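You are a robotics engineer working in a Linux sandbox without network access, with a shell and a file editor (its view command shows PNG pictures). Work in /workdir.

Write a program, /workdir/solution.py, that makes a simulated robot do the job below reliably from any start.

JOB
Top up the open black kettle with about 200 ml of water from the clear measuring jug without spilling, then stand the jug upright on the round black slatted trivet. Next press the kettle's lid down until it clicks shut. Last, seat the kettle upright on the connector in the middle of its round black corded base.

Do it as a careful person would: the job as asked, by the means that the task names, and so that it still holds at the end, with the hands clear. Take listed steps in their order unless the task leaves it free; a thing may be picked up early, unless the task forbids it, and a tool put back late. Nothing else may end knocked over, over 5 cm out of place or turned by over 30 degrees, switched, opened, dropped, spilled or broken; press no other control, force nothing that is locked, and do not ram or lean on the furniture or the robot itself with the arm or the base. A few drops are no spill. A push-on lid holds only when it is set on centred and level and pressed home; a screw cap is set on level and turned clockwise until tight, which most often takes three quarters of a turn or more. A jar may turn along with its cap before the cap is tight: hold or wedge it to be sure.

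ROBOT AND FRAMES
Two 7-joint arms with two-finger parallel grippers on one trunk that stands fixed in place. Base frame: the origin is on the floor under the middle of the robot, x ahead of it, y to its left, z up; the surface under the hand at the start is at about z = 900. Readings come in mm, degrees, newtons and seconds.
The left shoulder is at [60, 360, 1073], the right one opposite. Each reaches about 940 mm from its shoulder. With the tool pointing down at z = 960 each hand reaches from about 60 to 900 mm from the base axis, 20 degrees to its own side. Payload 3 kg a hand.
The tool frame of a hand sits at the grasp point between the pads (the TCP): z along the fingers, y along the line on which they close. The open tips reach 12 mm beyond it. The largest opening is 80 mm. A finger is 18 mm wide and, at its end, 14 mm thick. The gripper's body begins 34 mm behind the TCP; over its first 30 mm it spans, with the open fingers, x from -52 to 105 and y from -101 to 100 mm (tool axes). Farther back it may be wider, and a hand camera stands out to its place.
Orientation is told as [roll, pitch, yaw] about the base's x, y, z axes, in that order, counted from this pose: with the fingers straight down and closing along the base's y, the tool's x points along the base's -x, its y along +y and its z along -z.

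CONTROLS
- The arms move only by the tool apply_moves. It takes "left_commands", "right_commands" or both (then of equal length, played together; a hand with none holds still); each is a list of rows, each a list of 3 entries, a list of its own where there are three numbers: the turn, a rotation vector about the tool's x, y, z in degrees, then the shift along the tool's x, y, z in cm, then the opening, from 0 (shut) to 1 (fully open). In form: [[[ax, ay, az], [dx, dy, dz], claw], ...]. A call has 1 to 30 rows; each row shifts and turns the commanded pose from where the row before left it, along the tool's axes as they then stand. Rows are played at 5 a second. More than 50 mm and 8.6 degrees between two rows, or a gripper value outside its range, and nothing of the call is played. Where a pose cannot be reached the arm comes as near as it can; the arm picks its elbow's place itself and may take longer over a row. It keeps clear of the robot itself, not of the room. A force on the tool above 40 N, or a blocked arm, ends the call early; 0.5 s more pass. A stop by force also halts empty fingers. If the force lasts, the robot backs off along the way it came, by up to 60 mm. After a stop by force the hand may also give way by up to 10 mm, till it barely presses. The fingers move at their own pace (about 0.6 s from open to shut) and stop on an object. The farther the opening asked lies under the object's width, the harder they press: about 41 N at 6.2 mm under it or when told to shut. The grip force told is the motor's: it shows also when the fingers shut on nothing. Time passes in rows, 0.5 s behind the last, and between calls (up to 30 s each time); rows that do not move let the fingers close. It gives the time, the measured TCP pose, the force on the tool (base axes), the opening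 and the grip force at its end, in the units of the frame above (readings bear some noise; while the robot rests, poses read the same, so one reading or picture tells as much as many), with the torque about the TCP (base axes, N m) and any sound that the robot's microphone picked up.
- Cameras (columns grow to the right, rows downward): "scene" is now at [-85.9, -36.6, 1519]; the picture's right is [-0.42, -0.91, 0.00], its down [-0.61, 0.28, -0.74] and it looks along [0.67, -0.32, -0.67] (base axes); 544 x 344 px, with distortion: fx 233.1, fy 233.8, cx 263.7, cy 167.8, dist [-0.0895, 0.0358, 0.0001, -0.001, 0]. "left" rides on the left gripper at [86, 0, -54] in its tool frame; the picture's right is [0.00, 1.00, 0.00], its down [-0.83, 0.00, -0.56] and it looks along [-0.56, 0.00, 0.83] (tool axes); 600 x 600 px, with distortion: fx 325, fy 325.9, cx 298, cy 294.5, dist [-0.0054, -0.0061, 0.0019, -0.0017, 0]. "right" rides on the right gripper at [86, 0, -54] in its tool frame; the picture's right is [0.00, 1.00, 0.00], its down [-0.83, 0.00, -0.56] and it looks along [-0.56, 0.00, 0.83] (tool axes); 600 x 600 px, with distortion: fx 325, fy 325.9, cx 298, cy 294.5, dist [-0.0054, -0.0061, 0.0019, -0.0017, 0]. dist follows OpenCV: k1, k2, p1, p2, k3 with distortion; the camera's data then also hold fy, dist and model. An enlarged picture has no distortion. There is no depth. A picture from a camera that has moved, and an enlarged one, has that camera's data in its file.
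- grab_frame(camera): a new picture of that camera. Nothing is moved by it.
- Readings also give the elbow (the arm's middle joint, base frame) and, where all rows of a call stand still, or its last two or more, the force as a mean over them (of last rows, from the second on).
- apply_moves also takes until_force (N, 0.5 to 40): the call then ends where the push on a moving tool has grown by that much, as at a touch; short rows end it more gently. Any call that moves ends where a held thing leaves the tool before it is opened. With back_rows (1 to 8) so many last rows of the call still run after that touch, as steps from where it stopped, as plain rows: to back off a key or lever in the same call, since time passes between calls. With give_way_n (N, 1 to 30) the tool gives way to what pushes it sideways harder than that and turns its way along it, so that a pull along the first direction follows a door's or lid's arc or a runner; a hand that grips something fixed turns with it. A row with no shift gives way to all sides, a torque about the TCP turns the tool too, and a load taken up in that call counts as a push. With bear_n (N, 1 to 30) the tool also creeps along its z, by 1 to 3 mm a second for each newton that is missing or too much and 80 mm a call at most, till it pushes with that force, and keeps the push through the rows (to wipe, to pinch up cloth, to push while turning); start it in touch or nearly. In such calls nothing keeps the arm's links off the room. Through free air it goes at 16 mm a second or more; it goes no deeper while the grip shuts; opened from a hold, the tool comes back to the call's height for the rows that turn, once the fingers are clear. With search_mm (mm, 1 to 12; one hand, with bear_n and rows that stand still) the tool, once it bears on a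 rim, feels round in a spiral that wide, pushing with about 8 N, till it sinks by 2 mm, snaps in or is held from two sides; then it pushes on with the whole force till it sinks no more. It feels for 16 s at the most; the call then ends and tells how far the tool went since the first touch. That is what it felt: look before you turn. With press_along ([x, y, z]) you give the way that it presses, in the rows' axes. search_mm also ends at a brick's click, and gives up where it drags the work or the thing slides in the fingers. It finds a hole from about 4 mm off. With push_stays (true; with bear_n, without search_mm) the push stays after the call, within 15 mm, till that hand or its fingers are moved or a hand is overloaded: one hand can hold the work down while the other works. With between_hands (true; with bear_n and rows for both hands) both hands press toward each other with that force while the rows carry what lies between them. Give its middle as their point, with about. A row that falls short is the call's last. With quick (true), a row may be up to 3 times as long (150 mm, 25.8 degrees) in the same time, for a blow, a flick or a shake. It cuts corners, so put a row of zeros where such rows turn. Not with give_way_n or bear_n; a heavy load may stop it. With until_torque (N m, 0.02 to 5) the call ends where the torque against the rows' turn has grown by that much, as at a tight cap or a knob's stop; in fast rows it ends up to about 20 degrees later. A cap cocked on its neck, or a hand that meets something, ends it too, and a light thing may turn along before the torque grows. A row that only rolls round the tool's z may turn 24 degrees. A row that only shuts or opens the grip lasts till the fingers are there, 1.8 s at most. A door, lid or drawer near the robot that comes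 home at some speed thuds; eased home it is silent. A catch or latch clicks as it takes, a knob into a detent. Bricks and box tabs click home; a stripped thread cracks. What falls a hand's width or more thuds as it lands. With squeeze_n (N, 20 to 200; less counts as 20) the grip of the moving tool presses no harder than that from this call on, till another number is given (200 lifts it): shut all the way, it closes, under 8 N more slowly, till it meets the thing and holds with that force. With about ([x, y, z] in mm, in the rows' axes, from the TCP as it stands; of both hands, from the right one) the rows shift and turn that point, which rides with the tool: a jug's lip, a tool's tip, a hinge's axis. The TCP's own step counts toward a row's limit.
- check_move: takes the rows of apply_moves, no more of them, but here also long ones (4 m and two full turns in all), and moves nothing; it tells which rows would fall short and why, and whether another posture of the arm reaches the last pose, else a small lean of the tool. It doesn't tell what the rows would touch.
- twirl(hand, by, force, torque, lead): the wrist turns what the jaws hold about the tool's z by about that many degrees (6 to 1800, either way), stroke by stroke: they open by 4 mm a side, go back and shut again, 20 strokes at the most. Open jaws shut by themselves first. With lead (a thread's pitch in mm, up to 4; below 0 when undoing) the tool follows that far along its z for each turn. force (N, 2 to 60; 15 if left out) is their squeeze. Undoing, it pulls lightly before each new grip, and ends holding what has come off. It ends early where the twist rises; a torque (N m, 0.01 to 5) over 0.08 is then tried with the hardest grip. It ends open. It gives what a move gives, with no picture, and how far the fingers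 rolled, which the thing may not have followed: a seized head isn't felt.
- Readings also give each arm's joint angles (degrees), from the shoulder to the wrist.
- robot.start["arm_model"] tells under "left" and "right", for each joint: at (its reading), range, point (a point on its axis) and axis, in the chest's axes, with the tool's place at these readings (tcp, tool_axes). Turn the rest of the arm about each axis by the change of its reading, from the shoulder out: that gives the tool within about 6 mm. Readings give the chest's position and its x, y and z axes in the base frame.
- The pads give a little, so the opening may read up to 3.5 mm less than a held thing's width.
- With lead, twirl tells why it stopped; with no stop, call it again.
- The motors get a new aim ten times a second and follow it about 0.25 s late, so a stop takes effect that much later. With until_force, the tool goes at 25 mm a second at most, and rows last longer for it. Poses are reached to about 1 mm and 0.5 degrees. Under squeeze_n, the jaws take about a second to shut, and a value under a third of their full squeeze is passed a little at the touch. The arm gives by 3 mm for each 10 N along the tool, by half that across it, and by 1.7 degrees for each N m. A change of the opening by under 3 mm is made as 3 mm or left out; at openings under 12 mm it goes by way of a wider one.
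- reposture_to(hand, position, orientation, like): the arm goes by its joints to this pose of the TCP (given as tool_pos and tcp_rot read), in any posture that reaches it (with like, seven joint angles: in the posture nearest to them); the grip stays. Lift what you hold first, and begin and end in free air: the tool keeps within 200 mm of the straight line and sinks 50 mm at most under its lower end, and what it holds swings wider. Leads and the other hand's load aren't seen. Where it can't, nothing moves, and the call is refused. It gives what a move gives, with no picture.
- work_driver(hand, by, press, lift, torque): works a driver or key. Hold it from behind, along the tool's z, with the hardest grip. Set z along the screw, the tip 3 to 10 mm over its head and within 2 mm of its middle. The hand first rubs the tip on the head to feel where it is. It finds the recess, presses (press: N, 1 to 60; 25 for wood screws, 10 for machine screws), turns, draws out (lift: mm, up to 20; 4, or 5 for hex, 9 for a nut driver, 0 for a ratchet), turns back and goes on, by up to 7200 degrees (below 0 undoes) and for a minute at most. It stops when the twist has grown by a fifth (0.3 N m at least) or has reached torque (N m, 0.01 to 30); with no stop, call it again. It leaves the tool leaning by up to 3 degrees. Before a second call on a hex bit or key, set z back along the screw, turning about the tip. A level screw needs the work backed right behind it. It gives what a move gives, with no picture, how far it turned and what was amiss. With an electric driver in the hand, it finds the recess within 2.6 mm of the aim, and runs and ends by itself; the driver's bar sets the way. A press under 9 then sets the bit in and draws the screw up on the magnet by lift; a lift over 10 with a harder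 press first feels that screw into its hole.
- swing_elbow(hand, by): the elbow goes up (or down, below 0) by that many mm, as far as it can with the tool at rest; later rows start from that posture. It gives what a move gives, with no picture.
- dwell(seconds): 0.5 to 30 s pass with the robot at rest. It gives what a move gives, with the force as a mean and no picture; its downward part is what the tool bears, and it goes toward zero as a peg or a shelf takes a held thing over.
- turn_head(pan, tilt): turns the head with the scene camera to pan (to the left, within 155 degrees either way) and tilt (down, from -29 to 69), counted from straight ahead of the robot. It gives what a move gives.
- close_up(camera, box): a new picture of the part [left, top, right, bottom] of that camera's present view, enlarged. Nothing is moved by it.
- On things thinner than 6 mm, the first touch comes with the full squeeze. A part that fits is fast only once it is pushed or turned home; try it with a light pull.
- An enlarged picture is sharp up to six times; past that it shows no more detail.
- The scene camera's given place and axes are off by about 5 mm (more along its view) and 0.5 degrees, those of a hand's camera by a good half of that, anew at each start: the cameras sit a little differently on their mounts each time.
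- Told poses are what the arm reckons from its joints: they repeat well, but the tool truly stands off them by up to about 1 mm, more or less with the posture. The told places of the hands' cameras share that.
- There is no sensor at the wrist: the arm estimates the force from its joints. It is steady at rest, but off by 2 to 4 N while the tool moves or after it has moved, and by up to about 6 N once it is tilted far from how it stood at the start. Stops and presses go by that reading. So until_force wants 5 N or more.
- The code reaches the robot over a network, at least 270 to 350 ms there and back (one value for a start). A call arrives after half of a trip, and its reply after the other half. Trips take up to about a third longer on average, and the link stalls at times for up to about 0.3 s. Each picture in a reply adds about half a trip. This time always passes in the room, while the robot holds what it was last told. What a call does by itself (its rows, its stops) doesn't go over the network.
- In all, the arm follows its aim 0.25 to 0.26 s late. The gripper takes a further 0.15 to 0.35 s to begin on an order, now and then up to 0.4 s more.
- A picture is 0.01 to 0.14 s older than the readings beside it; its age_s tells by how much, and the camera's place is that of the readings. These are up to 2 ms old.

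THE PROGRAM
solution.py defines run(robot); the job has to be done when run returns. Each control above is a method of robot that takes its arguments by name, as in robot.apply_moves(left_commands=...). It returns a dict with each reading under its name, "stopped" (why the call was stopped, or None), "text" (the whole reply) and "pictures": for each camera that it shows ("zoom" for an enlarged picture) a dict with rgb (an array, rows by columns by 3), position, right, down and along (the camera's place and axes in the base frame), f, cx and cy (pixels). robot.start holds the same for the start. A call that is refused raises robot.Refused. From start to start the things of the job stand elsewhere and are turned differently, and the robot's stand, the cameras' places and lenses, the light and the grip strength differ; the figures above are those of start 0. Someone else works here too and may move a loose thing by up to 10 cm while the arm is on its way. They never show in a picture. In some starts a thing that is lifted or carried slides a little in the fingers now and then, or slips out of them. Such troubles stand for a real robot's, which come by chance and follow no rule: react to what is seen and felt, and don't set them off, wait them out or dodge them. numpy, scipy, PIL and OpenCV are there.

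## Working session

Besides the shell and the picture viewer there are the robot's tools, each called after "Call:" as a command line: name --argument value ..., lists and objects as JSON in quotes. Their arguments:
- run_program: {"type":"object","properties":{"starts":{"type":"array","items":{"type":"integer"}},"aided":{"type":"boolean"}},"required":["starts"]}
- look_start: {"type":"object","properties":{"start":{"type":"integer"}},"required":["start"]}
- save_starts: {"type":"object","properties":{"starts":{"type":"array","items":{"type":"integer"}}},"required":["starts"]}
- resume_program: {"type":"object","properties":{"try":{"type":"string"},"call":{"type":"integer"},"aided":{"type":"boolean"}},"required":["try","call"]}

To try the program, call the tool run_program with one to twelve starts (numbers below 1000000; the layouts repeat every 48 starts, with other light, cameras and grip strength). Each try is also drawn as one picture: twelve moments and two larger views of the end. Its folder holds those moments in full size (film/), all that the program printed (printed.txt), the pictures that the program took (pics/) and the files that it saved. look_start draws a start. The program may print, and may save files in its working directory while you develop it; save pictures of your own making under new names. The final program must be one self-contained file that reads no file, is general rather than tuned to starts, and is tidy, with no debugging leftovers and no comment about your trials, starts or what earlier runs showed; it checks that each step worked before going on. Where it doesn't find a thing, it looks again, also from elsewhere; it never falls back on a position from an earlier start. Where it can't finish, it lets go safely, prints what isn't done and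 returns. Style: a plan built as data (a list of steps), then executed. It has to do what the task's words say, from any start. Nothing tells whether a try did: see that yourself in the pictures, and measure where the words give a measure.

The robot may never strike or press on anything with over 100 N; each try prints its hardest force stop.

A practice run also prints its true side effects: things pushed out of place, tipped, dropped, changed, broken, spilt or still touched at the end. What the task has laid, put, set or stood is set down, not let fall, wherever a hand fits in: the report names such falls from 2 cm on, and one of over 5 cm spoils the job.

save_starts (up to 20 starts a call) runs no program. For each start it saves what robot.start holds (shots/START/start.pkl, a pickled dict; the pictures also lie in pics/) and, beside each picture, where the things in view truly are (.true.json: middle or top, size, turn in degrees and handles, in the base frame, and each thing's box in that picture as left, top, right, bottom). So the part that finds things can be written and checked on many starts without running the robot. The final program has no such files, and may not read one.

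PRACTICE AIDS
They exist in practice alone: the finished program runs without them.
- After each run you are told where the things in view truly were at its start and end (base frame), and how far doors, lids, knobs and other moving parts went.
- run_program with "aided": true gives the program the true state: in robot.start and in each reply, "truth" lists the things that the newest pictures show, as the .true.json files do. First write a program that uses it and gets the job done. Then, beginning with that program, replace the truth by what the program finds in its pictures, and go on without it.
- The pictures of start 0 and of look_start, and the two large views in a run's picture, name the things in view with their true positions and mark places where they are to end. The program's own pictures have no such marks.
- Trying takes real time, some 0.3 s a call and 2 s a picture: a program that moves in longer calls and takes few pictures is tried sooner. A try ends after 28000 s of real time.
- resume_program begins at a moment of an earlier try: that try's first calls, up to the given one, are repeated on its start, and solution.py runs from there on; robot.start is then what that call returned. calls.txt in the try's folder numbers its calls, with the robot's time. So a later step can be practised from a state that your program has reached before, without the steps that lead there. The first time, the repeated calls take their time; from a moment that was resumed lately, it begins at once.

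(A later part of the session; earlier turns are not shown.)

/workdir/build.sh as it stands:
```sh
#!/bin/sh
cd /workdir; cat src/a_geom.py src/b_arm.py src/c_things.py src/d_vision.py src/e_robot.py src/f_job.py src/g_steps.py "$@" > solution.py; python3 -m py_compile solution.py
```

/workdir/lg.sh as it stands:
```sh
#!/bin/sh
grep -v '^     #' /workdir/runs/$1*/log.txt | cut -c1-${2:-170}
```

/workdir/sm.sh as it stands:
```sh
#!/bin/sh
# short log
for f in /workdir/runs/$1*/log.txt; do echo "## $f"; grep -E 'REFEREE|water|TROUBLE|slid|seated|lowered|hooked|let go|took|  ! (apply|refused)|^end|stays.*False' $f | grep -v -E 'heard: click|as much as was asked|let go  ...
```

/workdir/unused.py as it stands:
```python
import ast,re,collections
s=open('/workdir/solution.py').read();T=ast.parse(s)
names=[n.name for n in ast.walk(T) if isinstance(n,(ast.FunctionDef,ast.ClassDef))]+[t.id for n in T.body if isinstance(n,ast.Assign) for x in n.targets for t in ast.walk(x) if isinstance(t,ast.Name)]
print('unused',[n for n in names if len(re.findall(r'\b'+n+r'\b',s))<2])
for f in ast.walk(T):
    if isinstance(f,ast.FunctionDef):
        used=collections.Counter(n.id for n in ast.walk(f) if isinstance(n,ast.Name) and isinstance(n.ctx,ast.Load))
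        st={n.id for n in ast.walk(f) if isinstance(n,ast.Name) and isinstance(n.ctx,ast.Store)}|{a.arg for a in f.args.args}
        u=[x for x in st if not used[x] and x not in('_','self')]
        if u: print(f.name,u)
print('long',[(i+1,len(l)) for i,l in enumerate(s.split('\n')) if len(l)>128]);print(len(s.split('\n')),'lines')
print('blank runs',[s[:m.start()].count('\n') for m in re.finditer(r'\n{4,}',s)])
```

Call:
run_program --starts '[303,273,272,275,278,279,281,282,283,284,285,286]'

```text
start 303: the program ran to its end; ended at 363 s after 144 calls; force stops 0; side effects: none; picture: runs/049_start303/film.png
truly, at the start (base frame, mm): measuring jug middle [410.0, -412.0, 972.0], turned -61.0 degrees; kettle middle [462.0, 195.0, 998.0], turned 122.0 degrees; trivet top [607.0, -146.0, 918.0], turned 69.0 degrees; kettle lid middle [450.0, 213.0, 1156.0], turned to 81.8 degrees (shut 0.0, open 82.0); kettle base top [945.0, 327.0, 917.0], turned -58.0 degrees
truly, at the end (base frame, mm): measuring jug middle [615.0, -159.0, 990.0], turned -59.0 degrees; kettle middle [920.0, 312.0, 1014.0], turned -150.0 degrees; kettle lid middle [944.0, 325.0, 1115.0], turned to -0.0 degrees (shut 0.0, open 82.0); tap spout middle [712.0, 640.0, 1172.0], turned to 0.0 degrees (shut 0.0, open 60.0); whisk middle [390.0, -650.0, 926.0], turned 0.0 degrees; slotted turner middle [433.0, -570.0, 916.0], turned 0.0 degrees; right zone key middle [574.0, -650.0, 905.0], slid to -0.0 (shut 0.0, open 2.0)
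truly, parts that move: kettle lid turns from 0 (shut) to 82 (open) degrees: 81.8 at the start, -0 to 81.9 on the way, -0 at the end; kettle switch turns from 0 (shut) to 14 (open) degrees: 0 at the start, 0 to 0 on the way, 0 at the end; tap spout turns from 0 (shut) to 60 (open) degrees: 0 at the start, 0 to 0 on the way, 0 at the end; tap lever turns from 0 (shut) to 40 (open) degrees: 0 at the start, 0 to 0 on the way, 0 at the end; top drawer unit drawer slides from 0 (shut) to 635 (open) mm: 0 at the start, 0 to 0 on the way, 0 at the end; plus key slides from 0 (shut) to 2 (open) mm: -0 at the start, -0 to -0 on the way, -0 at the end; left zone key slides from 0 (shut) to 2 (open) mm: -0 at the start, -0 to -0 on the way, -0 at the end; minus key slides from 0 (shut) to 2 (open) mm: -0 at the start, -0 to -0 on the way, -0 at the end
Trouble while trying to pour 200 ml from the jug into the kettle: the jug has slid in the fingers.
Poured about 207 ml.
Done.

start 273: the program ran to its end; ended at 565 s after 206 calls; force stops 0; side effects: none; picture: runs/049_start273/film.png
truly, at the start (base frame, mm): measuring jug middle [247.0, -100.0, 972.0], turned 61.0 degrees; kettle middle [267.0, 204.0, 998.0], turned -60.0 degrees; trivet top [494.0, -131.0, 918.0], turned -91.0 degrees; kettle lid middle [253.0, 229.0, 1099.0], turned to -0.0 degrees (shut 0.0, open 82.0); kettle base top [846.0, 293.0, 917.0], turned 46.0 degrees; tap spout middle [612.0, 640.0, 1172.0], turned to 0.0 degrees (shut 0.0, open 60.0)
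truly, at the end (base frame, mm): measuring jug middle [506.0, -138.0, 990.0], turned -25.0 degrees; kettle middle [821.0, 279.0, 1014.0], turned -156.0 degrees; kettle lid middle [847.0, 290.0, 1115.0], turned to -0.0 degrees (shut 0.0, open 82.0); tap spout middle [612.0, 640.0, 1172.0], turned to 0.0 degrees (shut 0.0, open 60.0); slotted turner middle [333.0, -570.0, 916.0], turned 0.0 degrees; whisk middle [290.0, -650.0, 926.0], turned 0.0 degrees; right zone key middle [474.0, -650.0, 905.0], slid to -0.0 (shut 0.0, open 2.0); left zone key middle [474.0, -540.0, 905.0], slid to -0.0 (shut 0.0, open 2.0); plus key middle [474.0, -475.0, 905.0], slid to -0.0 (shut 0.0, open 2.0)
truly, parts that move: kettle lid turns from 0 (shut) to 82 (open) degrees: -0 at the start, -0 to 82 on the way, -0 at the end; tap spout turns from 0 (shut) to 60 (open) degrees: 0 at the start, 0 to 0 on the way, 0 at the end; kettle switch turns from 0 (shut) to 14 (open) degrees: 0 at the start, 0 to 0 on the way, -0 at the end; top drawer unit drawer slides from 0 (shut) to 635 (open) mm: 0 at the start, 0 to 0 on the way, 0 at the end; second drawer unit drawer slides from 0 (shut) to 635 (open) mm: 0 at the start, 0 to 0 on the way, 0 at the end; hob power key slides from 0 (shut) to 2 (open) mm: -0 at the start, -0 to -0 on the way, -0 at the end; minus key slides from 0 (shut) to 2 (open) mm: -0 at the start, -0 to -0 on the way, -0 at the end; plus key slides from 0 (shut) to 2 (open) mm: -0 at the start, -0 to -0 on the way, -0 at the end
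Trouble while trying to pour 200 ml from the jug into the kettle: the lid is not seen standing open.
Poured about 202 ml.
Done.

start 272: the program ran to its end; ended at 361 s after 136 calls; force stops 0; side effects: none; picture: runs/049_start272/film.png
truly, at the start (base frame, mm): measuring jug middle [332.0, -204.0, 972.0], turned -11.0 degrees; kettle middle [291.0, 92.0, 998.0], turned 16.0 degrees; trivet top [585.0, -183.0, 918.0], turned 11.0 degrees; kettle lid middle [312.0, 98.0, 1156.0], turned to 81.8 degrees (shut 0.0, open 82.0); kettle base top [657.0, 235.0, 917.0], turned -2.0 degrees
truly, at the end (base frame, mm): measuring jug middle [573.0, -192.0, 990.0], turned -140.0 degrees; kettle middle [626.0, 230.0, 1014.0], turned -168.0 degrees; kettle lid middle [653.0, 235.0, 1115.0], turned to -0.0 degrees (shut 0.0, open 82.0); tap spout middle [612.0, 640.0, 1172.0], turned to 0.0 degrees (shut 0.0, open 60.0); slotted turner middle [333.0, -570.0, 916.0], turned 0.0 degrees; whisk middle [290.0, -650.0, 926.0], turned 0.0 degrees; right zone key middle [474.0, -650.0, 905.0], slid to -0.0 (shut 0.0, open 2.0); left zone key middle [474.0, -540.0, 905.0], slid to -0.0 (shut 0.0, open 2.0); plus key middle [474.0, -475.0, 905.0], slid to -0.0 (shut 0.0, open 2.0)
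truly, parts that move: kettle lid turns from 0 (shut) to 82 (open) degrees: 81.8 at the start, -0 to 82 on the way, -0 at the end; kettle switch turns from 0 (shut) to 14 (open) degrees: 0 at the start, 0 to 0 on the way, 0 at the end; top drawer unit drawer slides from 0 (shut) to 635 (open) mm: 0 at the start, 0 to 0 on the way, 0 at the end; hob power key slides from 0 (shut) to 2 (open) mm: -0 at the start, -0 to -0 on the way, -0 at the end; minus key slides from 0 (shut) to 2 (open) mm: -0 at the start, -0 to -0 on the way, -0 at the end; plus key slides from 0 (shut) to 2 (open) mm: -0 at the start, -0 to -0 on the way, -0 at the end; left zone key slides from 0 (shut) to 2 (open) mm: -0 at the start, -0 to -0 on the way, -0 at the end; tap lever turns from 0 (shut) to 40 (open) degrees: 0 at the start, 0 to 0 on the way, 0 at the end
Poured about 198 ml.
Done.

start 275: the program ran to its end; ended at 366 s after 131 calls; force stops 0; side effects: none; picture: runs/049_start275/film.png
truly, at the start (base frame, mm): measuring jug middle [378.0, -185.0, 972.0], turned -6.0 degrees; kettle middle [488.0, 42.0, 998.0], turned 119.0 degrees; trivet top [600.0, -240.0, 918.0], turned -90.0 degrees; kettle lid middle [477.0, 61.0, 1156.0], turned to 81.8 degrees (shut 0.0, open 82.0); kettle base top [880.0, 265.0, 917.0], turned -166.0 degrees; kettle switch middle [560.0, 111.0, 922.0], turned to 0.0 degrees (shut 0.0, open 14.0)
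truly, at the end (base frame, mm): measuring jug middle [586.0, -238.0, 990.0], turned 163.0 degrees; kettle middle [852.0, 277.0, 1014.0], turned 155.0 degrees; kettle lid middle [877.0, 265.0, 1115.0], turned to -0.0 degrees (shut 0.0, open 82.0); tap spout middle [662.0, 590.0, 1172.0], turned to 0.0 degrees (shut 0.0, open 60.0); slotted turner middle [383.0, -620.0, 916.0], turned 0.0 degrees; whisk middle [340.0, -700.0, 926.0], turned 0.0 degrees; left zone key middle [524.0, -590.0, 905.0], slid to -0.0 (shut 0.0, open 2.0); right zone key middle [524.0, -700.0, 905.0], slid to -0.0 (shut 0.0, open 2.0); plus key middle [524.0, -525.0, 905.0], slid to -0.0 (shut 0.0, open 2.0); minus key middle [524.0, -485.0, 905.0], slid to -0.0 (shut 0.0, open 2.0)
truly, parts that move: kettle lid turns from 0 (shut) to 82 (open) degrees: 81.8 at the start, -0 to 81.8 on the way, -0 at the end; kettle switch turns from 0 (shut) to 14 (open) degrees: 0 at the start, 0 to 0 on the way, 0 at the end; left zone key slides from 0 (shut) to 2 (open) mm: -0 at the start, -0 to -0 on the way, -0 at the end; right zone key slides from 0 (shut) to 2 (open) mm: -0 at the start, -0 to -0 on the way, -0 at the end; plus key slides from 0 (shut) to 2 (open) mm: -0 at the start, -0 to -0 on the way, -0 at the end; minus key slides from 0 (shut) to 2 (open) mm: -0 at the start, -0 to -0 on the way, -0 at the end; top drawer unit drawer slides from 0 (shut) to 635 (open) mm: 0 at the start, 0 to 0 on the way, 0 at the end; hob power key slides from 0 (shut) to 2 (open) mm: -0 at the start, -0 to -0 on the way, -0 at the end
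Poured about 201 ml.
Done.

start 278: the program ran to its end; ended at 277 s after 104 calls; force stops 0; side effects: none; picture: runs/049_start278/film.png
truly, at the start (base frame, mm): measuring jug middle [381.0, -437.0, 972.0], turned -90.0 degrees; kettle middle [421.0, 112.0, 998.0], turned -176.0 degrees; trivet top [514.0, -210.0, 918.0], turned -65.0 degrees; kettle lid middle [399.0, 110.0, 1156.0], turned to 81.8 degrees (shut 0.0, open 82.0); kettle base top [701.0, 241.0, 917.0], turned -96.0 degrees; tap spout middle [612.0, 590.0, 1172.0], turned to 0.0 degrees (shut 0.0, open 60.0)
truly, at the end (base frame, mm): measuring jug middle [520.0, -225.0, 990.0], turned -71.0 degrees; kettle middle [671.0, 241.0, 1014.0], turned -179.0 degrees; kettle lid middle [699.0, 240.0, 1115.0], turned to -0.0 degrees (shut 0.0, open 82.0); tap spout middle [612.0, 590.0, 1172.0], turned to 0.0 degrees (shut 0.0, open 60.0); slotted turner middle [333.0, -620.0, 916.0], turned 0.0 degrees; whisk middle [290.0, -700.0, 926.0], turned 0.0 degrees; left zone key middle [474.0, -590.0, 905.0], slid to -0.0 (shut 0.0, open 2.0); right zone key middle [474.0, -700.0, 905.0], slid to -0.0 (shut 0.0, open 2.0); plus key middle [474.0, -525.0, 905.0], slid to -0.0 (shut 0.0, open 2.0); minus key middle [474.0, -485.0, 905.0], slid to -0.0 (shut 0.0, open 2.0); hob power key middle [474.0, -440.0, 905.0], slid to -0.0 (shut 0.0, open 2.0)
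truly, parts that move: kettle lid turns from 0 (shut) to 82 (open) degrees: 81.8 at the start, -0 to 81.8 on the way, -0 at the end; tap spout turns from 0 (shut) to 60 (open) degrees: 0 at the start, 0 to 0 on the way, 0 at the end; hob power key slides from 0 (shut) to 2 (open) mm: -0 at the start, -0 to -0 on the way, -0 at the end; plus key slides from 0 (shut) to 2 (open) mm: -0 at the start, -0 to -0 on the way, -0 at the end; left zone key slides from 0 (shut) to 2 (open) mm: -0 at the start, -0 to -0 on the way, -0 at the end; right zone key slides from 0 (shut) to 2 (open) mm: -0 at the start, -0 to -0 on the way, -0 at the end; minus key slides from 0 (shut) to 2 (open) mm: -0 at the start, -0 to -0 on the way, -0 at the end; middle zone key slides from 0 (shut) to 2 (open) mm: -0 at the start, -0 to -0 on the way, -0 at the end
Poured about 189 ml.
Done.

start 279: the program ran to its end; ended at 330 s after 120 calls; force stops 0; side effects: none; picture: runs/049_start279/film.png
truly, at the start (base frame, mm): measuring jug middle [401.0, -277.0, 972.0], turned -53.0 degrees; kettle middle [510.0, 114.0, 998.0], turned -114.0 degrees; trivet top [650.0, -190.0, 918.0], turned -90.0 degrees; kettle lid middle [502.0, 94.0, 1156.0], turned to 81.8 degrees (shut 0.0, open 82.0); kettle base top [911.0, 341.0, 917.0], turned -38.0 degrees; tap spout middle [712.0, 640.0, 1172.0], turned to 0.0 degrees (shut 0.0, open 60.0); trivet middle [650.0, -190.0, 909.0], turned -90.0 degrees
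truly, at the end (base frame, mm): measuring jug middle [637.0, -201.0, 990.0], turned -144.0 degrees; kettle middle [888.0, 323.0, 1014.0], turned -141.0 degrees; kettle lid middle [910.0, 340.0, 1115.0], turned to -0.0 degrees (shut 0.0, open 82.0); tap spout middle [712.0, 640.0, 1172.0], turned to 0.0 degrees (shut 0.0, open 60.0); whisk middle [390.0, -650.0, 926.0], turned 0.0 degrees; slotted turner middle [433.0, -570.0, 916.0], turned 0.0 degrees; right zone key middle [574.0, -650.0, 905.0], slid to -0.0 (shut 0.0, open 2.0)
truly, parts that move: kettle lid turns from 0 (shut) to 82 (open) degrees: 81.8 at the start, -0 to 81.9 on the way, -0 at the end; tap spout turns from 0 (shut) to 60 (open) degrees: 0 at the start, 0 to 0 on the way, 0 at the end; kettle switch turns from 0 (shut) to 14 (open) degrees: 0 at the start, 0 to 0 on the way, 0 at the end; top drawer unit drawer slides from 0 (shut) to 635 (open) mm: 0 at the start, 0 to 0 on the way, 0 at the end; hob power key slides from 0 (shut) to 2 (open) mm: -0 at the start, -0 to -0 on the way, -0 at the end; minus key slides from 0 (shut) to 2 (open) mm: -0 at the start, -0 to -0 on the way, -0 at the end; plus key slides from 0 (shut) to 2 (open) mm: -0 at the start, -0 to -0 on the way, -0 at the end; left zone key slides from 0 (shut) to 2 (open) mm: -0 at the start, -0 to -0 on the way, -0 at the end
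Poured about 200 ml.
Done.

start 281: the program ran to its end; ended at 317 s after 118 calls; force stops 0; side effects: none; picture: runs/049_start281/film.png
truly, at the start (base frame, mm): measuring jug middle [396.0, -127.0, 972.0], turned 69.0 degrees; kettle middle [408.0, 104.0, 998.0], turned 166.0 degrees; trivet top [600.0, -190.0, 918.0], turned -90.0 degrees; kettle lid middle [387.0, 108.0, 1156.0], turned to 81.8 degrees (shut 0.0, open 82.0); kettle base top [906.0, 343.0, 917.0], turned -146.0 degrees
truly, at the end (base frame, mm): measuring jug middle [604.0, -173.0, 990.0], turned 76.0 degrees; kettle middle [877.0, 345.0, 1014.0], turned 178.0 degrees; kettle lid middle [905.0, 344.0, 1115.0], turned to -0.0 degrees (shut 0.0, open 82.0); tap spout middle [662.0, 640.0, 1172.0], turned to 0.0 degrees (shut 0.0, open 60.0); whisk middle [340.0, -650.0, 926.0], turned 0.0 degrees; slotted turner middle [383.0, -570.0, 916.0], turned 0.0 degrees; right zone key middle [524.0, -650.0, 905.0], slid to -0.0 (shut 0.0, open 2.0); left zone key middle [524.0, -540.0, 905.0], slid to -0.0 (shut 0.0, open 2.0)
truly, parts that move: kettle lid turns from 0 (shut) to 82 (open) degrees: 81.8 at the start, -0 to 81.8 on the way, -0 at the end; hob power key slides from 0 (shut) to 2 (open) mm: -0 at the start, -0 to -0 on the way, -0 at the end; kettle switch turns from 0 (shut) to 14 (open) degrees: 0 at the start, 0 to 0 on the way, 0 at the end; top drawer unit drawer slides from 0 (shut) to 635 (open) mm: 0 at the start, 0 to 0 on the way, 0 at the end; minus key slides from 0 (shut) to 2 (open) mm: -0 at the start, -0 to -0 on the way, -0 at the end; second drawer unit drawer slides from 0 (shut) to 635 (open) mm: 0 at the start, 0 to 0 on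 the way, 0 at the end; plus key slides from 0 (shut) to 2 (open) mm: -0 at the start, -0 to -0 on the way, -0 at the end; left zone key slides from 0 (shut) to 2 (open) mm: -0 at the start, -0 to -0 on the way, -0 at the end
Poured about 199 ml.
Done.

start 282: the program ran to its end; ended at 279 s after 104 calls; force stops 0; side effects: none; picture: runs/049_start282/film.png
truly, at the start (base frame, mm): measuring jug middle [329.0, -475.0, 972.0], turned 71.0 degrees; kettle middle [412.0, 25.0, 998.0], turned 112.0 degrees; trivet top [599.0, -247.0, 918.0], turned -146.0 degrees; kettle lid middle [404.0, 45.0, 1156.0], turned to 81.8 degrees (shut 0.0, open 82.0); kettle base top [813.0, 274.0, 921.0], turned -152.0 degrees
truly, at the end (base frame, mm): measuring jug middle [602.0, -231.0, 990.0], turned 81.0 degrees; kettle middle [786.0, 259.0, 1018.0], turned -150.0 degrees; kettle lid middle [808.0, 273.0, 1119.0], turned to -0.0 degrees (shut 0.0, open 82.0); tap spout middle [662.0, 540.0, 1172.0], turned to 0.0 degrees (shut 0.0, open 60.0); slotted turner middle [383.0, -670.0, 916.0], turned 0.0 degrees; whisk middle [340.0, -750.0, 926.0], turned 0.0 degrees; left zone key middle [524.0, -640.0, 905.0], slid to -0.0 (shut 0.0, open 2.0); plus key middle [524.0, -575.0, 905.0], slid to -0.0 (shut 0.0, open 2.0); minus key middle [524.0, -535.0, 905.0], slid to -0.0 (shut 0.0, open 2.0); hob power key middle [524.0, -490.0, 905.0], slid to -0.0 (shut 0.0, open 2.0); right zone key middle [524.0, -750.0, 905.0], slid to -0.0 (shut 0.0, open 2.0)
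truly, parts that move: kettle lid turns from 0 (shut) to 82 (open) degrees: 81.8 at the start, -0 to 81.8 on the way, -0 at the end; hob power key slides from 0 (shut) to 2 (open) mm: -0 at the start, -0 to -0 on the way, -0 at the end; minus key slides from 0 (shut) to 2 (open) mm: -0 at the start, -0 to -0 on the way, -0 at the end; plus key slides from 0 (shut) to 2 (open) mm: -0 at the start, -0 to -0 on the way, -0 at the end; left zone key slides from 0 (shut) to 2 (open) mm: -0 at the start, -0 to -0 on the way, -0 at the end; top drawer unit drawer slides from 0 (shut) to 635 (open) mm: 0 at the start, 0 to 0 on the way, 0 at the end; middle zone key slides from 0 (shut) to 2 (open) mm: -0 at the start, -0 to -0 on the way, -0 at the end; right zone key slides from 0 (shut) to 2 (open) mm: -0 at the start, -0 to -0 on the way, -0 at the end
Poured about 204 ml.
Done.

start 283: the program ran to its end; ended at 289 s after 110 calls; force stops 0; side effects: none; picture: runs/049_start283/film.png
truly, at the start (base frame, mm): measuring jug middle [319.0, -310.0, 972.0], turned 96.0 degrees; kettle middle [395.0, 120.0, 998.0], turned -158.0 degrees; trivet top [645.0, -6.0, 918.0], turned -88.0 degrees; kettle lid middle [375.0, 112.0, 1156.0], turned to 81.8 degrees (shut 0.0, open 82.0); kettle base top [909.0, 292.0, 917.0], turned -138.0 degrees; tap spout middle [662.0, 590.0, 1172.0], turned to 0.0 degrees (shut 0.0, open 60.0)
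truly, at the end (base frame, mm): measuring jug middle [651.0, -20.0, 990.0], turned -57.0 degrees; kettle middle [881.0, 309.0, 1014.0], turned 147.0 degrees; kettle lid middle [904.0, 293.0, 1115.0], turned to -0.0 degrees (shut 0.0, open 82.0); tap spout middle [662.0, 590.0, 1172.0], turned to 0.0 degrees (shut 0.0, open 60.0); slotted turner middle [383.0, -620.0, 916.0], turned 0.0 degrees; whisk middle [340.0, -700.0, 926.0], turned 0.0 degrees; left zone key middle [524.0, -590.0, 905.0], slid to -0.0 (shut 0.0, open 2.0); right zone key middle [524.0, -700.0, 905.0], slid to -0.0 (shut 0.0, open 2.0); plus key middle [524.0, -525.0, 905.0], slid to -0.0 (shut 0.0, open 2.0); minus key middle [524.0, -485.0, 905.0], slid to -0.0 (shut 0.0, open 2.0)
truly, parts that move: kettle lid turns from 0 (shut) to 82 (open) degrees: 81.8 at the start, -0 to 81.8 on the way, -0 at the end; tap spout turns from 0 (shut) to 60 (open) degrees: 0 at the start, 0 to 0 on the way, 0 at the end; hob power key slides from 0 (shut) to 2 (open) mm: -0 at the start, -0 to -0 on the way, -0 at the end; minus key slides from 0 (shut) to 2 (open) mm: -0 at the start, -0 to -0 on the way, -0 at the end; plus key slides from 0 (shut) to 2 (open) mm: -0 at the start, -0 to -0 on the way, -0 at the end; left zone key slides from 0 (shut) to 2 (open) mm: -0 at the start, -0 to -0 on the way, -0 at the end; top drawer unit drawer slides from 0 (shut) to 635 (open) mm: 0 at the start, 0 to 0 on the way, 0 at the end; kettle switch turns from 0 (shut) to 14 (open) degrees: 0 at the start, 0 to 0 on the way, 0 at the end
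Poured about 195 ml.
Done.

start 284: the program ran to its end; ended at 435 s after 151 calls; force stops 0; side effects: none; picture: runs/049_start284/film.png
truly, at the start (base frame, mm): measuring jug middle [325.0, -410.0, 972.0], turned -145.0 degrees; kettle middle [336.0, 149.0, 998.0], turned -101.0 degrees; trivet top [569.0, -136.0, 918.0], turned 99.0 degrees; kettle lid middle [333.0, 128.0, 1156.0], turned to 81.8 degrees (shut 0.0, open 82.0); kettle base top [824.0, 344.0, 923.0], turned 135.0 degrees; tap spout middle [612.0, 590.0, 1172.0], turned to 0.0 degrees (shut 0.0, open 60.0)
truly, at the end (base frame, mm): measuring jug middle [574.0, -148.0, 990.0], turned -63.0 degrees; kettle middle [797.0, 331.0, 1019.0], turned -141.0 degrees; kettle lid middle [815.0, 354.0, 1119.0], turned to -0.0 degrees (shut 0.0, open 82.0); tap spout middle [612.0, 590.0, 1172.0], turned to 0.0 degrees (shut 0.0, open 60.0); slotted turner middle [333.0, -620.0, 916.0], turned 0.0 degrees; whisk middle [290.0, -700.0, 926.0], turned 0.0 degrees; left zone key middle [474.0, -590.0, 905.0], slid to -0.0 (shut 0.0, open 2.0); right zone key middle [474.0, -700.0, 905.0], slid to -0.0 (shut 0.0, open 2.0); plus key middle [474.0, -525.0, 905.0], slid to -0.0 (shut 0.0, open 2.0); minus key middle [474.0, -485.0, 905.0], slid to -0.0 (shut 0.0, open 2.0); hob power key middle [474.0, -440.0, 905.0], slid to -0.0 (shut 0.0, open 2.0)
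truly, parts that move: kettle lid turns from 0 (shut) to 82 (open) degrees: 81.8 at the start, -0 to 81.9 on the way, -0 at the end; tap spout turns from 0 (shut) to 60 (open) degrees: 0 at the start, 0 to 0 on the way, 0 at the end; kettle switch turns from 0 (shut) to 14 (open) degrees: 0 at the start, 0 to 0 on the way, 0 at the end; top drawer unit drawer slides from 0 (shut) to 635 (open) mm: 0 at the start, 0 to 0 on the way, 0 at the end; tap lever turns from 0 (shut) to 40 (open) degrees: 0 at the start, 0 to 0 on the way, 0 at the end; plus key slides from 0 (shut) to 2 (open) mm: -0 at the start, -0 to -0 on the way, -0 at the end; minus key slides from 0 (shut) to 2 (open) mm: -0 at the start, -0 to -0 on the way, -0 at the end; hob power key slides from 0 (shut) to 2 (open) mm: -0 at the start, -0 to -0 on the way, -0 at the end
Poured about 195 ml.
Done.

start 285: the program ran to its end; ended at 327 s after 117 calls; force stops 0; side effects: none; picture: runs/049_start285/film.png
truly, at the start (base frame, mm): measuring jug middle [304.0, -350.0, 972.0], turned 25.0 degrees; kettle middle [365.0, 68.0, 998.0], turned -108.0 degrees; trivet top [621.0, -128.0, 918.0], turned 22.0 degrees; kettle lid middle [359.0, 47.0, 1156.0], turned to 81.8 degrees (shut 0.0, open 82.0); kettle base top [906.0, 254.0, 917.0], turned 50.0 degrees
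truly, at the end (base frame, mm): measuring jug middle [627.0, -140.0, 990.0], turned -59.0 degrees; kettle middle [900.0, 226.0, 1014.0], turned -107.0 degrees; kettle lid middle [909.0, 253.0, 1115.0], turned to -0.0 degrees (shut 0.0, open 82.0); tap spout middle [662.0, 590.0, 1172.0], turned to 0.0 degrees (shut 0.0, open 60.0); slotted turner middle [383.0, -620.0, 916.0], turned 0.0 degrees; whisk middle [340.0, -700.0, 926.0], turned 0.0 degrees; left zone key middle [524.0, -590.0, 905.0], slid to -0.0 (shut 0.0, open 2.0); right zone key middle [524.0, -700.0, 905.0], slid to -0.0 (shut 0.0, open 2.0); plus key middle [524.0, -525.0, 905.0], slid to -0.0 (shut 0.0, open 2.0); minus key middle [524.0, -485.0, 905.0], slid to -0.0 (shut 0.0, open 2.0)
truly, parts that move: kettle lid turns from 0 (shut) to 82 (open) degrees: 81.8 at the start, -0 to 81.9 on the way, -0 at the end; hob power key slides from 0 (shut) to 2 (open) mm: -0 at the start, -0 to -0 on the way, -0 at the end; minus key slides from 0 (shut) to 2 (open) mm: -0 at the start, -0 to -0 on the way, -0 at the end; plus key slides from 0 (shut) to 2 (open) mm: -0 at the start, -0 to -0 on the way, -0 at the end; top drawer unit drawer slides from 0 (shut) to 635 (open) mm: 0 at the start, 0 to 0 on the way, 0 at the end; left zone key slides from 0 (shut) to 2 (open) mm: -0 at the start, -0 to -0 on the way, -0 at the end; kettle switch turns from 0 (shut) to 14 (open) degrees: 0 at the start, 0 to 0 on the way, 0 at the end; second drawer unit drawer slides from 0 (shut) to 635 (open) mm: 0 at the start, 0 to 0 on the way, 0 at the end
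Poured about 196 ml.
Done.

start 286: the program ran to its end; ended at 340 s after 132 calls; force stops 0; side effects: none; picture: runs/049_start286/film.png
truly, at the start (base frame, mm): measuring jug middle [335.0, -252.0, 972.0], turned -152.0 degrees; kettle middle [373.0, 97.0, 998.0], turned 102.0 degrees; trivet top [641.0, -219.0, 918.0], turned 97.0 degrees; kettle lid middle [368.0, 118.0, 1156.0], turned to 81.8 degrees (shut 0.0, open 82.0); kettle base top [910.0, 242.0, 917.0], turned -29.0 degrees; tap spout middle [662.0, 540.0, 1172.0], turned to 0.0 degrees (shut 0.0, open 60.0); tap lever middle [740.0, 480.0, 972.0], turned to 0.0 degrees (shut 0.0, open 40.0)
truly, at the end (base frame, mm): measuring jug middle [637.0, -207.0, 990.0], turned 103.0 degrees; kettle middle [885.0, 226.0, 1014.0], turned -148.0 degrees; kettle lid middle [909.0, 240.0, 1115.0], turned to -0.0 degrees (shut 0.0, open 82.0); tap spout middle [662.0, 540.0, 1172.0], turned to 0.0 degrees (shut 0.0, open 60.0); slotted turner middle [383.0, -670.0, 916.0], turned 0.0 degrees; whisk middle [340.0, -750.0, 926.0], turned 0.0 degrees; left zone key middle [524.0, -640.0, 905.0], slid to -0.0 (shut 0.0, open 2.0); plus key middle [524.0, -575.0, 905.0], slid to -0.0 (shut 0.0, open 2.0); minus key middle [524.0, -535.0, 905.0], slid to -0.0 (shut 0.0, open 2.0); hob power key middle [524.0, -490.0, 905.0], slid to -0.0 (shut 0.0, open 2.0); right zone key middle [524.0, -750.0, 905.0], slid to -0.0 (shut 0.0, open 2.0)
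truly, parts that move: kettle lid turns from 0 (shut) to 82 (open) degrees: 81.8 at the start, -0 to 81.8 on the way, -0 at the end; tap spout turns from 0 (shut) to 60 (open) degrees: 0 at the start, 0 to 0 on the way, 0 at the end; tap lever turns from 0 (shut) to 40 (open) degrees: 0 at the start, 0 to 0 on the way, 0 at the end; left zone key slides from 0 (shut) to 2 (open) mm: -0 at the start, -0 to -0 on the way, -0 at the end; plus key slides from 0 (shut) to 2 (open) mm: -0 at the start, -0 to -0 on the way, -0 at the end; minus key slides from 0 (shut) to 2 (open) mm: -0 at the start, -0 to -0 on the way, -0 at the end; right zone key slides from 0 (shut) to 2 (open) mm: -0 at the start, -0 to -0 on the way, -0 at the end; hob power key slides from 0 (shut) to 2 (open) mm: -0 at the start, -0 to -0 on the way, -0 at the end
Poured about 198 ml.
Done.
```

```bash
cd /workdir; ./sm.sh 049 175 | grep -E '##|TROUBLE|slid|seated|water|  !' | sed "s/.ease.*) to/to/" | cut -c1-175
```

```text
## /workdir/runs/049_start272/log.txt
  slid ('kettle', 'left', [115.0, 0.0, 168.0], [-0.7, 0.0, -0.7], to [460.   50.  900.   95.9   0. ] is [455.3  51.5 900
  slid ('jug', 'right', [78.0, 0.0, 129.0], [0.0, 0.0, -1.0], to [ 380.  -280.   900.   -30.3    0. ] is [ 381.6 -281
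  water 261 0.37 in 170..600
  water 63 0.38 in 0..291
  seated [ 2.5 -0.7  1.1] lean 0.4 kettle [ 657.2  235.   918.  -167.9   -0.3] base [654.7 235.7 900.4] true None None
## /workdir/runs/049_start273/log.txt
  slid ('kettle', 'left', [81.0, 0.0, 179.0], [-0.6, -0.8, -0.0], to [460.   50.  900.   60.2   0. ] is [456.6  44.6 90
  slid ('jug', 'right', [82.0, 0.0, 132.0], [0.3, 0.0, -1.0], to [ 380.  -350.   900.    41.7    0. ] is [ 380.4 -348.4
  water 287 0.34 in 170..600
TROUBLE the lid is not seen standing open call 71
  water 78 0.35 in 0..317
  seated [3.5 0.1 1.7] lean 0.4 kettle [ 849.4  293.9  918.8 -155.7   -0.4] base [845.8 293.7 900.6] true None None
## /workdir/runs/049_start275/log.txt
  slid ('jug', 'left', [82.0, 0.0, 132.0], [0.3, 0.0, -1.0], to [ 380.  -280.   900.    53.1    0. ] is [ 379.2 -279. 
  water 281 0.34 in 170..600
  water 73 0.38 in 0..311
  seated [ 2.6 -0.7  1. ] lean 0.7 kettle [882.  263.3 917.5 155.3  -0.6] base [879.4 264.  900. ] true None None
## /workdir/runs/049_start278/log.txt
  water 267 0.35 in 170..600
  water 78 0.28 in 0..297
  seated [ 2.3 -0.3  1. ] lean 0.5 kettle [ 703.5  240.1  917.5 -178.7   -0.3] base [701.2 240.5 900. ] true None None
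## /workdir/runs/049_start279/log.txt
  slid ('kettle', 'left', [110.0, 0.0, 173.0], [-0.4, 0.0, -0.9], to [460.   50.  900.  105.6   0. ] is [464.6  50.  90
  water 263 0.34 in 170..600
  water 63 0.32 in 0..293
  seated [1.9 0.8 1.5] lean 0.6 kettle [ 912.7  340.4  918.  -141.2   -0.1] base [910.8 339.6 900. ] true None None
## /workdir/runs/049_start281/log.txt
  slid ('jug', 'right', [78.0, 0.0, 129.0], [0.0, 0.0, -1.0], to [ 380.  -280.   900.    48.8    0. ] is [ 381.3 -277.
  water 295 0.34 in 170..600
  water 84 0.37 in 0..325
  seated [3.4 3.4 2.1] lean 0.7 kettle [911.  348.  918.9 178.6  -0.5] base [907.6 344.7 900.3] true None None
## /workdir/runs/049_start282/log.txt
  water 258 0.35 in 170..600
  water 52 0.35 in 0..288
  seated [3.3 2.  1.7] lean 1.3 kettle [ 816.2  275.   923.4 -150.    -0.9] base [812.8 272.9 905.2] true None None
## /workdir/runs/049_start283/log.txt
  water 265 0.35 in 170..600
  water 71 0.31 in 0..295
  seated [-0.4 -1.   2. ] lean 0.8 kettle [909.7 290.9 918.5 146.6  -0.6] base [910.1 291.8 900. ] true None None
## /workdir/runs/049_start284/log.txt
  slid ('kettle', 'left', [115.0, 0.0, 168.0], [-0.7, 0.0, -0.7], to [460.   50.  900.   99.5   0. ] is [452.4  49.1 900
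  slid ('jug', 'right', [82.0, 0.0, 132.0], [0.3, 0.0, -1.0], to [ 380.  -280.   900.   -26.4    0. ] is [ 381.9 -279.
  water 265 0.36 in 170..600
  water 63 0.40 in 0..295
  seated [ 5.8  6.8 -0. ] lean 3.3 kettle [ 826.7  349.1  923.4 -140.6   -0.8] base [820.8 342.3 906.9] true None None
## /workdir/runs/049_start285/log.txt
  water 279 0.34 in 170..600
  water 84 0.35 in 0..309
  seated [3.1 2.  0. ] lean 0.2 kettle [ 910.   255.6  917.  -107.     0.2] base [907.  253.6 900.4] true None None
## /workdir/runs/049_start286/log.txt
   ! refused reposture_to posture_to was refused: it found no way there; nothing moved right [-40.6 -25.    0.5 109.9   0.   95.1  -0.4] -> [-29.6 -62.3   6.7  94.8  15.5 136.
  slid ('jug', 'left', [82.0, 0.0, 132.0], [0.3, 0.0, -1.0], to [ 380.  -280.   900.   -32.5    0. ] is [ 379.7 -282.
  water 283 0.35 in 170..600
  water 71 0.41 in 0..313
  seated [ 1.1 -1.   2.2] lean 0.2 kettle [ 910.   240.8  918.7 -147.8   -0.1] base [909.  241.8 900. ] true None None
## /workdir/runs/049_start303/log.txt
  slid ('kettle', 'left', [81.0, 0.0, 179.0], [-0.6, 0.8, 0.0], to [400.   50.  900.  101.4   0. ] is [400.6  50.  900.
  water 305 0.34 in 170..600
TROUBLE the jug has slid in the fingers call 33
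  water 93 0.31 in 0..335
  seated [2.1 1.1 1.3] lean 0.1 kettle [ 947.4  328.5  918.6 -150.1    0.1] base [945.3 327.4 900.8] true None None
```

```bash
cd /workdir; grep -h 'in_hand' runs/04[89]*/log.txt | awk '{for(i=1;i<=NF;i++) if($i=="moved") print $2,$(i-1)}' | sort -k2 -n | head -8; grep -c 'search' runs/049*/log.txt | tr '\n' ' '; ./lg.sh 049_start303 | sed -n 8,40p
```

```text
jug 0.65
jug 0.65
jug 0.65
kettle 0.65
jug 0.66
jug 0.68
jug 0.68
jug 0.69
runs/049_start272/log.txt:14 runs/049_start273/log.txt:26 runs/049_start275/log.txt:12 runs/049_start278/log.txt:10 runs/049_start279/log.txt:12 runs/049_start281/log.txt:12 runs/049_start282/log.txt:10 runs/049_start283/log.txt:10 runs/049_start284/log.txt:14 runs/049_start285/log.txt:10 runs/049_start286/log.txt:12 runs/049_start303/log.txt:17   watch right kettle [ 408.  111. 1265.] 4.5s
  search open kettle [478.1 168.3 121.5] 0.74 545 | [476.5 167.6  70.9] 0.46 549 err 
  confirmed kettle [478.1 168.3 900.  121.5   0. ] true None
  took kettle 24.7 44.0 F [0.7, 1.9, -12.2]
  advanced [400.1  49.5 916.4 101.7  -0.3] [-33.   5.  40. 133.  60. 113. -52.] w 24.7
  let go [399.9  50.5 900.3 101.2   0.2] F [0.3, 1.4, -6.2] call 20
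  watch left kettle [ 458.  150. 1254.] 17.0s
  search open kettle [400.6  50.  101.2] 0.70 279 | [400.6  50.4  59.1] 0.35 264 err 
  slid ('kettle', 'left', [81.0, 0.0, 179.0], [-0.6, 0.8, 0.0], 'ease 11.0 cost 0.2', [441.0, 93.0, 900.0, 101.0, 0.0]) to [400.   50.  900.  101.4   0. ] is [400.6  50. 
  arranged ['jug', 'kettle'] 170.3s ('jug', 'right', [77.0, 0.0, 129.0], [-0.6, 0.0, -0.8], 'ease 8.1 cost 2.5', [621.0, -195.0, 952.0, -74.0, 0.0])
  search jug [ 403.  -398.4  -62. ] 0.78 179 | [ 290.3 -422.5   88. ] 0.32 65 err 
  confirmed jug [ 403.  -398.4  900.   -61.1   -0. ] true None
  water 305 0.34 in 170..600
  took jug 21.8 44.0 F [-3.1, 0.0, -7.3]
  in_hand jug [ 406.5 -403.6  927.7  -61.4    2. ] roll -0.2 0.87 moved [ 1.6  0.  -9.6  0.  -1.5  0. ] true None
TROUBLE the jug has slid in the fingers call 33
  let go [ 403.1 -397.8  904.6  -61.5   -1.1] F [3.3, -2.1, 6.1] call 34
  search open kettle [400.8  48.8 100.9] 0.92 247 | [400.6  47.9  44.6] 0.50 307 err 
  search jug [ 404.5 -401.3  -60.7] 0.97 69 | [ 354.7 -505.9   48.6] 0.27 75 err 
  search trivet [ 607.1 -146.6   -0. ] 0.99 135 | [ 651.6 -146.5    0. ] 0.32 114 err 
  search base [946.7 326.6 900.    0. ] 0.90 67 | [946.7 326.6 900.    0. ] 0.90 67 err 
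  lid open 0.86 21
== pour 200 ml from the jug into the kettle t 107.4 call 41
  arranged ['jug', 'kettle'] 1.8s ('jug', 'right', [77.0, 0.0, 129.0], [-0.6, 0.0, -0.8], 'ease 8.1 cost 2.5', [621.0, -194.0, 952.0, -74.0, 0.0])
  search jug [ 404.3 -400.2  -64.3] 0.80 178 | [ 536.5 -301.3 -148.9] 0.72 32 err 
  confirmed jug [ 404.3 -400.2  900.   -65.5   -0. ] true None
  took jug 21.8 44.1 F [-1.1, -0.6, -5.8]
  in_hand jug [ 404.4 -401.3  938.8  -65.4    0.7] roll -0.1 0.87 moved [ 0.2 -0.   0.4 -0.  -0.3 -0. ] true None
  watch left kettle [ 476.  248. 1164.] 22.2s
   still open kettle 0.84 301 by 1.3
  lid open 0.96 110
  stays kettle True [400.8  48.8 100.9] true None
  advanced [ 559.8  -23.  1103.4  -18.9   19.8] [ -2.  29.  47.  59.  -8. 108.  60.] w 21.8
```

```bash
cd /workdir; for f in runs/04[789]*/log.txt; do echo -n "$(sed -n '/== press the kettle/,/== seat the/p' $f | grep -c 'heard: click') "; done; echo; grep -h 'heard' runs/0[34]*/log.txt | sed 's/.*heard/heard/' | sort | uniq -c; grep -h TROUBLE runs/03[039]*/log.txt runs/04[789]*/log.txt | sed 's/ call.*//' | sort | uniq -c | sort -rn; grep -l 'stays.*False' runs/0[34]*/log.txt | wc -l
```

```text
1 1 1 1 1 1 0 1 1 1 0 1 1 1 1 1 1 1 1 1 1 1 1 1 1 1 1 1 1 1 1 1 1 1 
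     68 heard: click']
      3 heard: thud']
      1 heard: thud, click']
      7 TROUBLE the kettle is not where it was
      7 TROUBLE the jug is not where it was
      6 TROUBLE no free way with the jug
      5 TROUBLE the lid does not come up
      5 TROUBLE the kettle stands off the middle of its base
      3 TROUBLE the jug has slid in the fingers
      3 TROUBLE it is out of reach
      2 TROUBLE the right hand was stopped: stopped in row 9 (right hand): the held thing left the tool; the commanded pose is now the measured one
      2 TROUBLE the kettle does not sink onto the connector
      2 TROUBLE apply_moves was refused: the controller broke the
      1 TROUBLE the right hand was stopped: stopped in row 6 (right hand): the held thing left the tool; the commanded pose is now the measured one
      1 TROUBLE the right hand was stopped: stopped in row 14 (right hand): the held thing left the tool; the commanded pose is now the measured one
      1 TROUBLE the right hand was stopped: stopped in row 11 (right hand): the held thing left the tool; the commanded pose is now the measured one
      1 TROUBLE the lid is not seen standing open
      1 TROUBLE the left hand was stopped: stopped in row 9 (left hand): the held thing left the tool; the commanded pose is now the measured one
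      1 TROUBLE the left hand was stopped: stopped in row 5 (left hand): the held thing left the tool; the commanded pose is now the measured one
      1 TROUBLE the kettle is not in the hand
      1 TROUBLE the kettle does not sit in its base
      1 TROUBLE the fingers missed the kettle's handle
      1 TROUBLE something is in the way under the kettle
      1 TROUBLE not found: base
3
```

```bash
cd /workdir; ./build.sh; python3 unused.py; grep -n -i -E 'debug|trial|start [0-9]|layout|open\(|pickle|truth|TODO' solution.py; grep -n '#' solution.py | cut -c1-150; cp solution.py old/final_a.py
```

```text
unused ['run']
long []
1574 lines
blank runs []
287:        trials = [(route, np.vstack([route.place, *way])) for route in beam for way in leg.ways(route.place)]
288:        if not trials:
290:        ease, q = np.array([r.ease for r, _ in trials]), np.array([r.trail[-1][-1] for r, _ in trials])
291:        points = np.array([way for _, way in trials])
292:        cost = np.array([r.cost for r, _ in trials]) + leg.price(points[:, -1])
293:        alive, trail = np.arange(len(trials)), [q.copy()]
312:        beam = [Route(ease[i], cost[i], trials[i][0].trail + [trail[:, i]], points[i, -1],
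313:                      trials[i][0].ways + [points[i, 1:]]) for i in alive[np.argsort((cost - ease)[alive])[:width]]]
29:# ---------------------------------------------------------------- geometry
98:# ---------------------------------------------------------------- the arms
99:# The model is the right arm's; the left arm is its mirror image.
110:# Balls (x, y, z, radius) round the hand, in the tool frame.
277:# On a leg the tool rides at `grip` on a frame, for which ways(place) lists the ways on from a place.
278:# A route's trail holds its start posture and then the postures passed on each leg.
324:# ---------------------------------------------------------------- the things and the ways to handle them
327:# The water that stays in the jug (second row) at a tilt (first row).
331:# How high in the trivet and the base a load comes to rest.
333:# Upright cylinders (x, y, top, radius) round each thing, in its own frame.
341:# Balls (x, y, z, radius) round what is carried, in its own frame.
345:# How far a thing shifts along and turns about its own axes in the fingers: commonly, and when it slips.
352:# Blocks round what stands in the kitchen, and its free worktop, from the hob's near left corner.
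365:# Until the hob is found: the counter with all that may stand on it, and wherever the hood may hang.
402:# Where each thing is easy to work with: least x, y, yaw, and the room that it needs behind the counter's edge.
541:# ---------------------------------------------------------------- seeing
542:# Each thing is found by laying the edges of its shape on the edges in the pictures.
596:# The borders on a finger, in the tool frame with the pad's face at y = 0.
601:# A shape has dark solids, seen by their outline; thin lines, dark or light; or borders of any contrast.
602:# It may bear red marks.
611:# How far a standing thing may be from a first guess, along and about its own axes. The base may lie on its cord.
902:# ---------------------------------------------------------------- the robot
1004:# ---------------------------------------------------------------- the job
1036:    # Looking
1182:    # Planning
1252:    # Moving
1381:# ---------------------------------------------------------------- the steps
```

```bash
cd /workdir; grep -l -E 'left the tool|thud' runs/0[34]*/log.txt; for f in $(grep -l -E 'left the tool' runs/0[34]*/log.txt); do echo "## $f"; grep -v '^     #' $f | grep -B4 -A1 -E 'TROUBLE.*left the tool' | cut -c1-130 | head -14; done
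```

```text
runs/030_start117/log.txt
runs/030_start121/log.txt
runs/033_start128/log.txt
runs/039_start147/log.txt
runs/039_start153/log.txt
runs/039_start170/log.txt
## runs/030_start117/log.txt
  search jug [ 263.8 -304.9   62.6] 0.88 185 | [ 298.4 -418.3 -103.5] 0.34 65 err 
  confirmed jug [ 263.8 -304.9  900.    62.9   -0. ] true None
  water 281 0.37 in 170..600
   ! apply_moves stopped in row 9 (right hand): the held thing left the tool; the commanded pose is now the measured one []
TROUBLE the right hand was stopped: stopped in row 9 (right hand): the held thing left the tool; the commanded pose is now the mea
  let go [ 263.5 -304.4  939.5   62.8    0.1] F [1.5, -1.0, 0.6] call 14
## runs/033_start128/log.txt
  watch left kettle [ 336.  284. 1165.] 20.7s
   still open kettle 0.82 328 by 2.0
  stays kettle True [259.9  84.6  15.9] true None
   ! apply_moves stopped in row 11 (right hand): the held thing left the tool; the commanded pose is now the measured one ['heard:
TROUBLE the right hand was stopped: stopped in row 11 (right hand): the held thing left the tool; the commanded pose is now the me
  let go [ 353.7 -207.1 1047.   -10.4   11.6] F [0.1, -0.2, -2.2] call 16
--
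  in_hand jug [ 232.1  -37.9 1102.  -161.9   44.8] roll -0.2 0.79 moved [  7.3  -0.  -18.5   0.  -37.9   0. ] true None
  in_hand jug [ 285.7  -23.  1103.7 -161.8   44.3] roll -0.0 0.68 moved [  7.1  -0.  -19.4   0.  -38.4   0. ] true None
  in_hand jug [ 296.9  -18.1 1102.3 -162.1   45.2] roll -0.1 0.72 moved [  7.1  -0.  -19.5   0.  -33.5   0. ] true None
   ! apply_moves stopped in row 14 (right hand): the held thing left the tool; the commanded pose is now the measured one ['heard:
TROUBLE the right hand was stopped: stopped in row 14 (right hand): the held thing left the tool; the commanded pose is now the me
  let go [ 281.8  -23.4 1133.5 -161.2   66.8] F [-1.2, -0.1, -1.6] call 62
## runs/039_start147/log.txt
  watch right kettle [ 731.   32. 1330.] 23.0s
  search shut kettle [814.5 266.   58. ] 0.48 313 | [ 815.5  267.1 -138.8] 0.48 304 err 
  confirmed kettle [ 826.2  257.8  926.9 -161.9   -4.6] true None
   ! apply_moves stopped in row 5 (left hand): the held thing left the tool; the commanded pose is now the measured one []
TROUBLE the left hand was stopped: stopped in row 5 (left hand): the held thing left the tool; the commanded pose is now the measu
  let go [ 826.4  257.6  944.3 -161.8   -4.5] F [4.3, -2.0, -1.3] call 198
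## runs/039_start153/log.txt
  watch left kettle [ 647.  208. 1153.] 16.0s
   still open kettle 0.87 310 by 1.7
  stays kettle True [478.6  66.5 -86.8] true None
   ! apply_moves stopped in row 6 (right hand): the held thing left the tool; the commanded pose is now the measured one []
TROUBLE the right hand was stopped: stopped in row 6 (right hand): the held thing left the tool; the commanded pose is now the mea
  let go [ 377.8 -298.8  989.4  -34.7   10.6] F [-0.5, 1.1, -0.6] call 40
--
  arranged ['jug', 'kettle'] 2.3s ('jug', 'right', [77.0, 0.0, 129.0], [-0.3, 0.0, -1.0], 'ease 11.9 cost 3.6', [523.0, -249.0, 96
  search jug [ 414.3 -281.3  -45.4] 0.76 188 | [ 308.4 -332.1  172.4] 0.42 55 err 
  confirmed jug [ 414.3 -281.3  900.   -50.8    0. ] true None
   ! apply_moves stopped in row 9 (right hand): the held thing left the tool; the commanded pose is now the measured one []
TROUBLE the right hand was stopped: stopped in row 9 (right hand): the held thing left the tool; the commanded pose is now the mea
  let go [ 413.5 -281.7  937.2  -50.7    0.1] F [-0.5, 0.4, -0.8] call 54
## runs/039_start170/log.txt
  watch right kettle [ 596.  145. 1413.] 16.5s
  search shut kettle [953.7 328.3  44.3] 0.57 302 | [970.5 345.3 -99.4] 0.53 258 err 
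  confirmed kettle [939.9 337.6 927.8 -92.6  -3.2] true None
   ! apply_moves stopped in row 9 (left hand): the held thing left the tool; the commanded pose is now the measured one []
TROUBLE the left hand was stopped: stopped in row 9 (left hand): the held thing left the tool; the commanded pose is now the measu
  let go [941.2 338.5 967.5 -92.7  -3.7] F [-2.3, -5.7, -2.0] call 131
```

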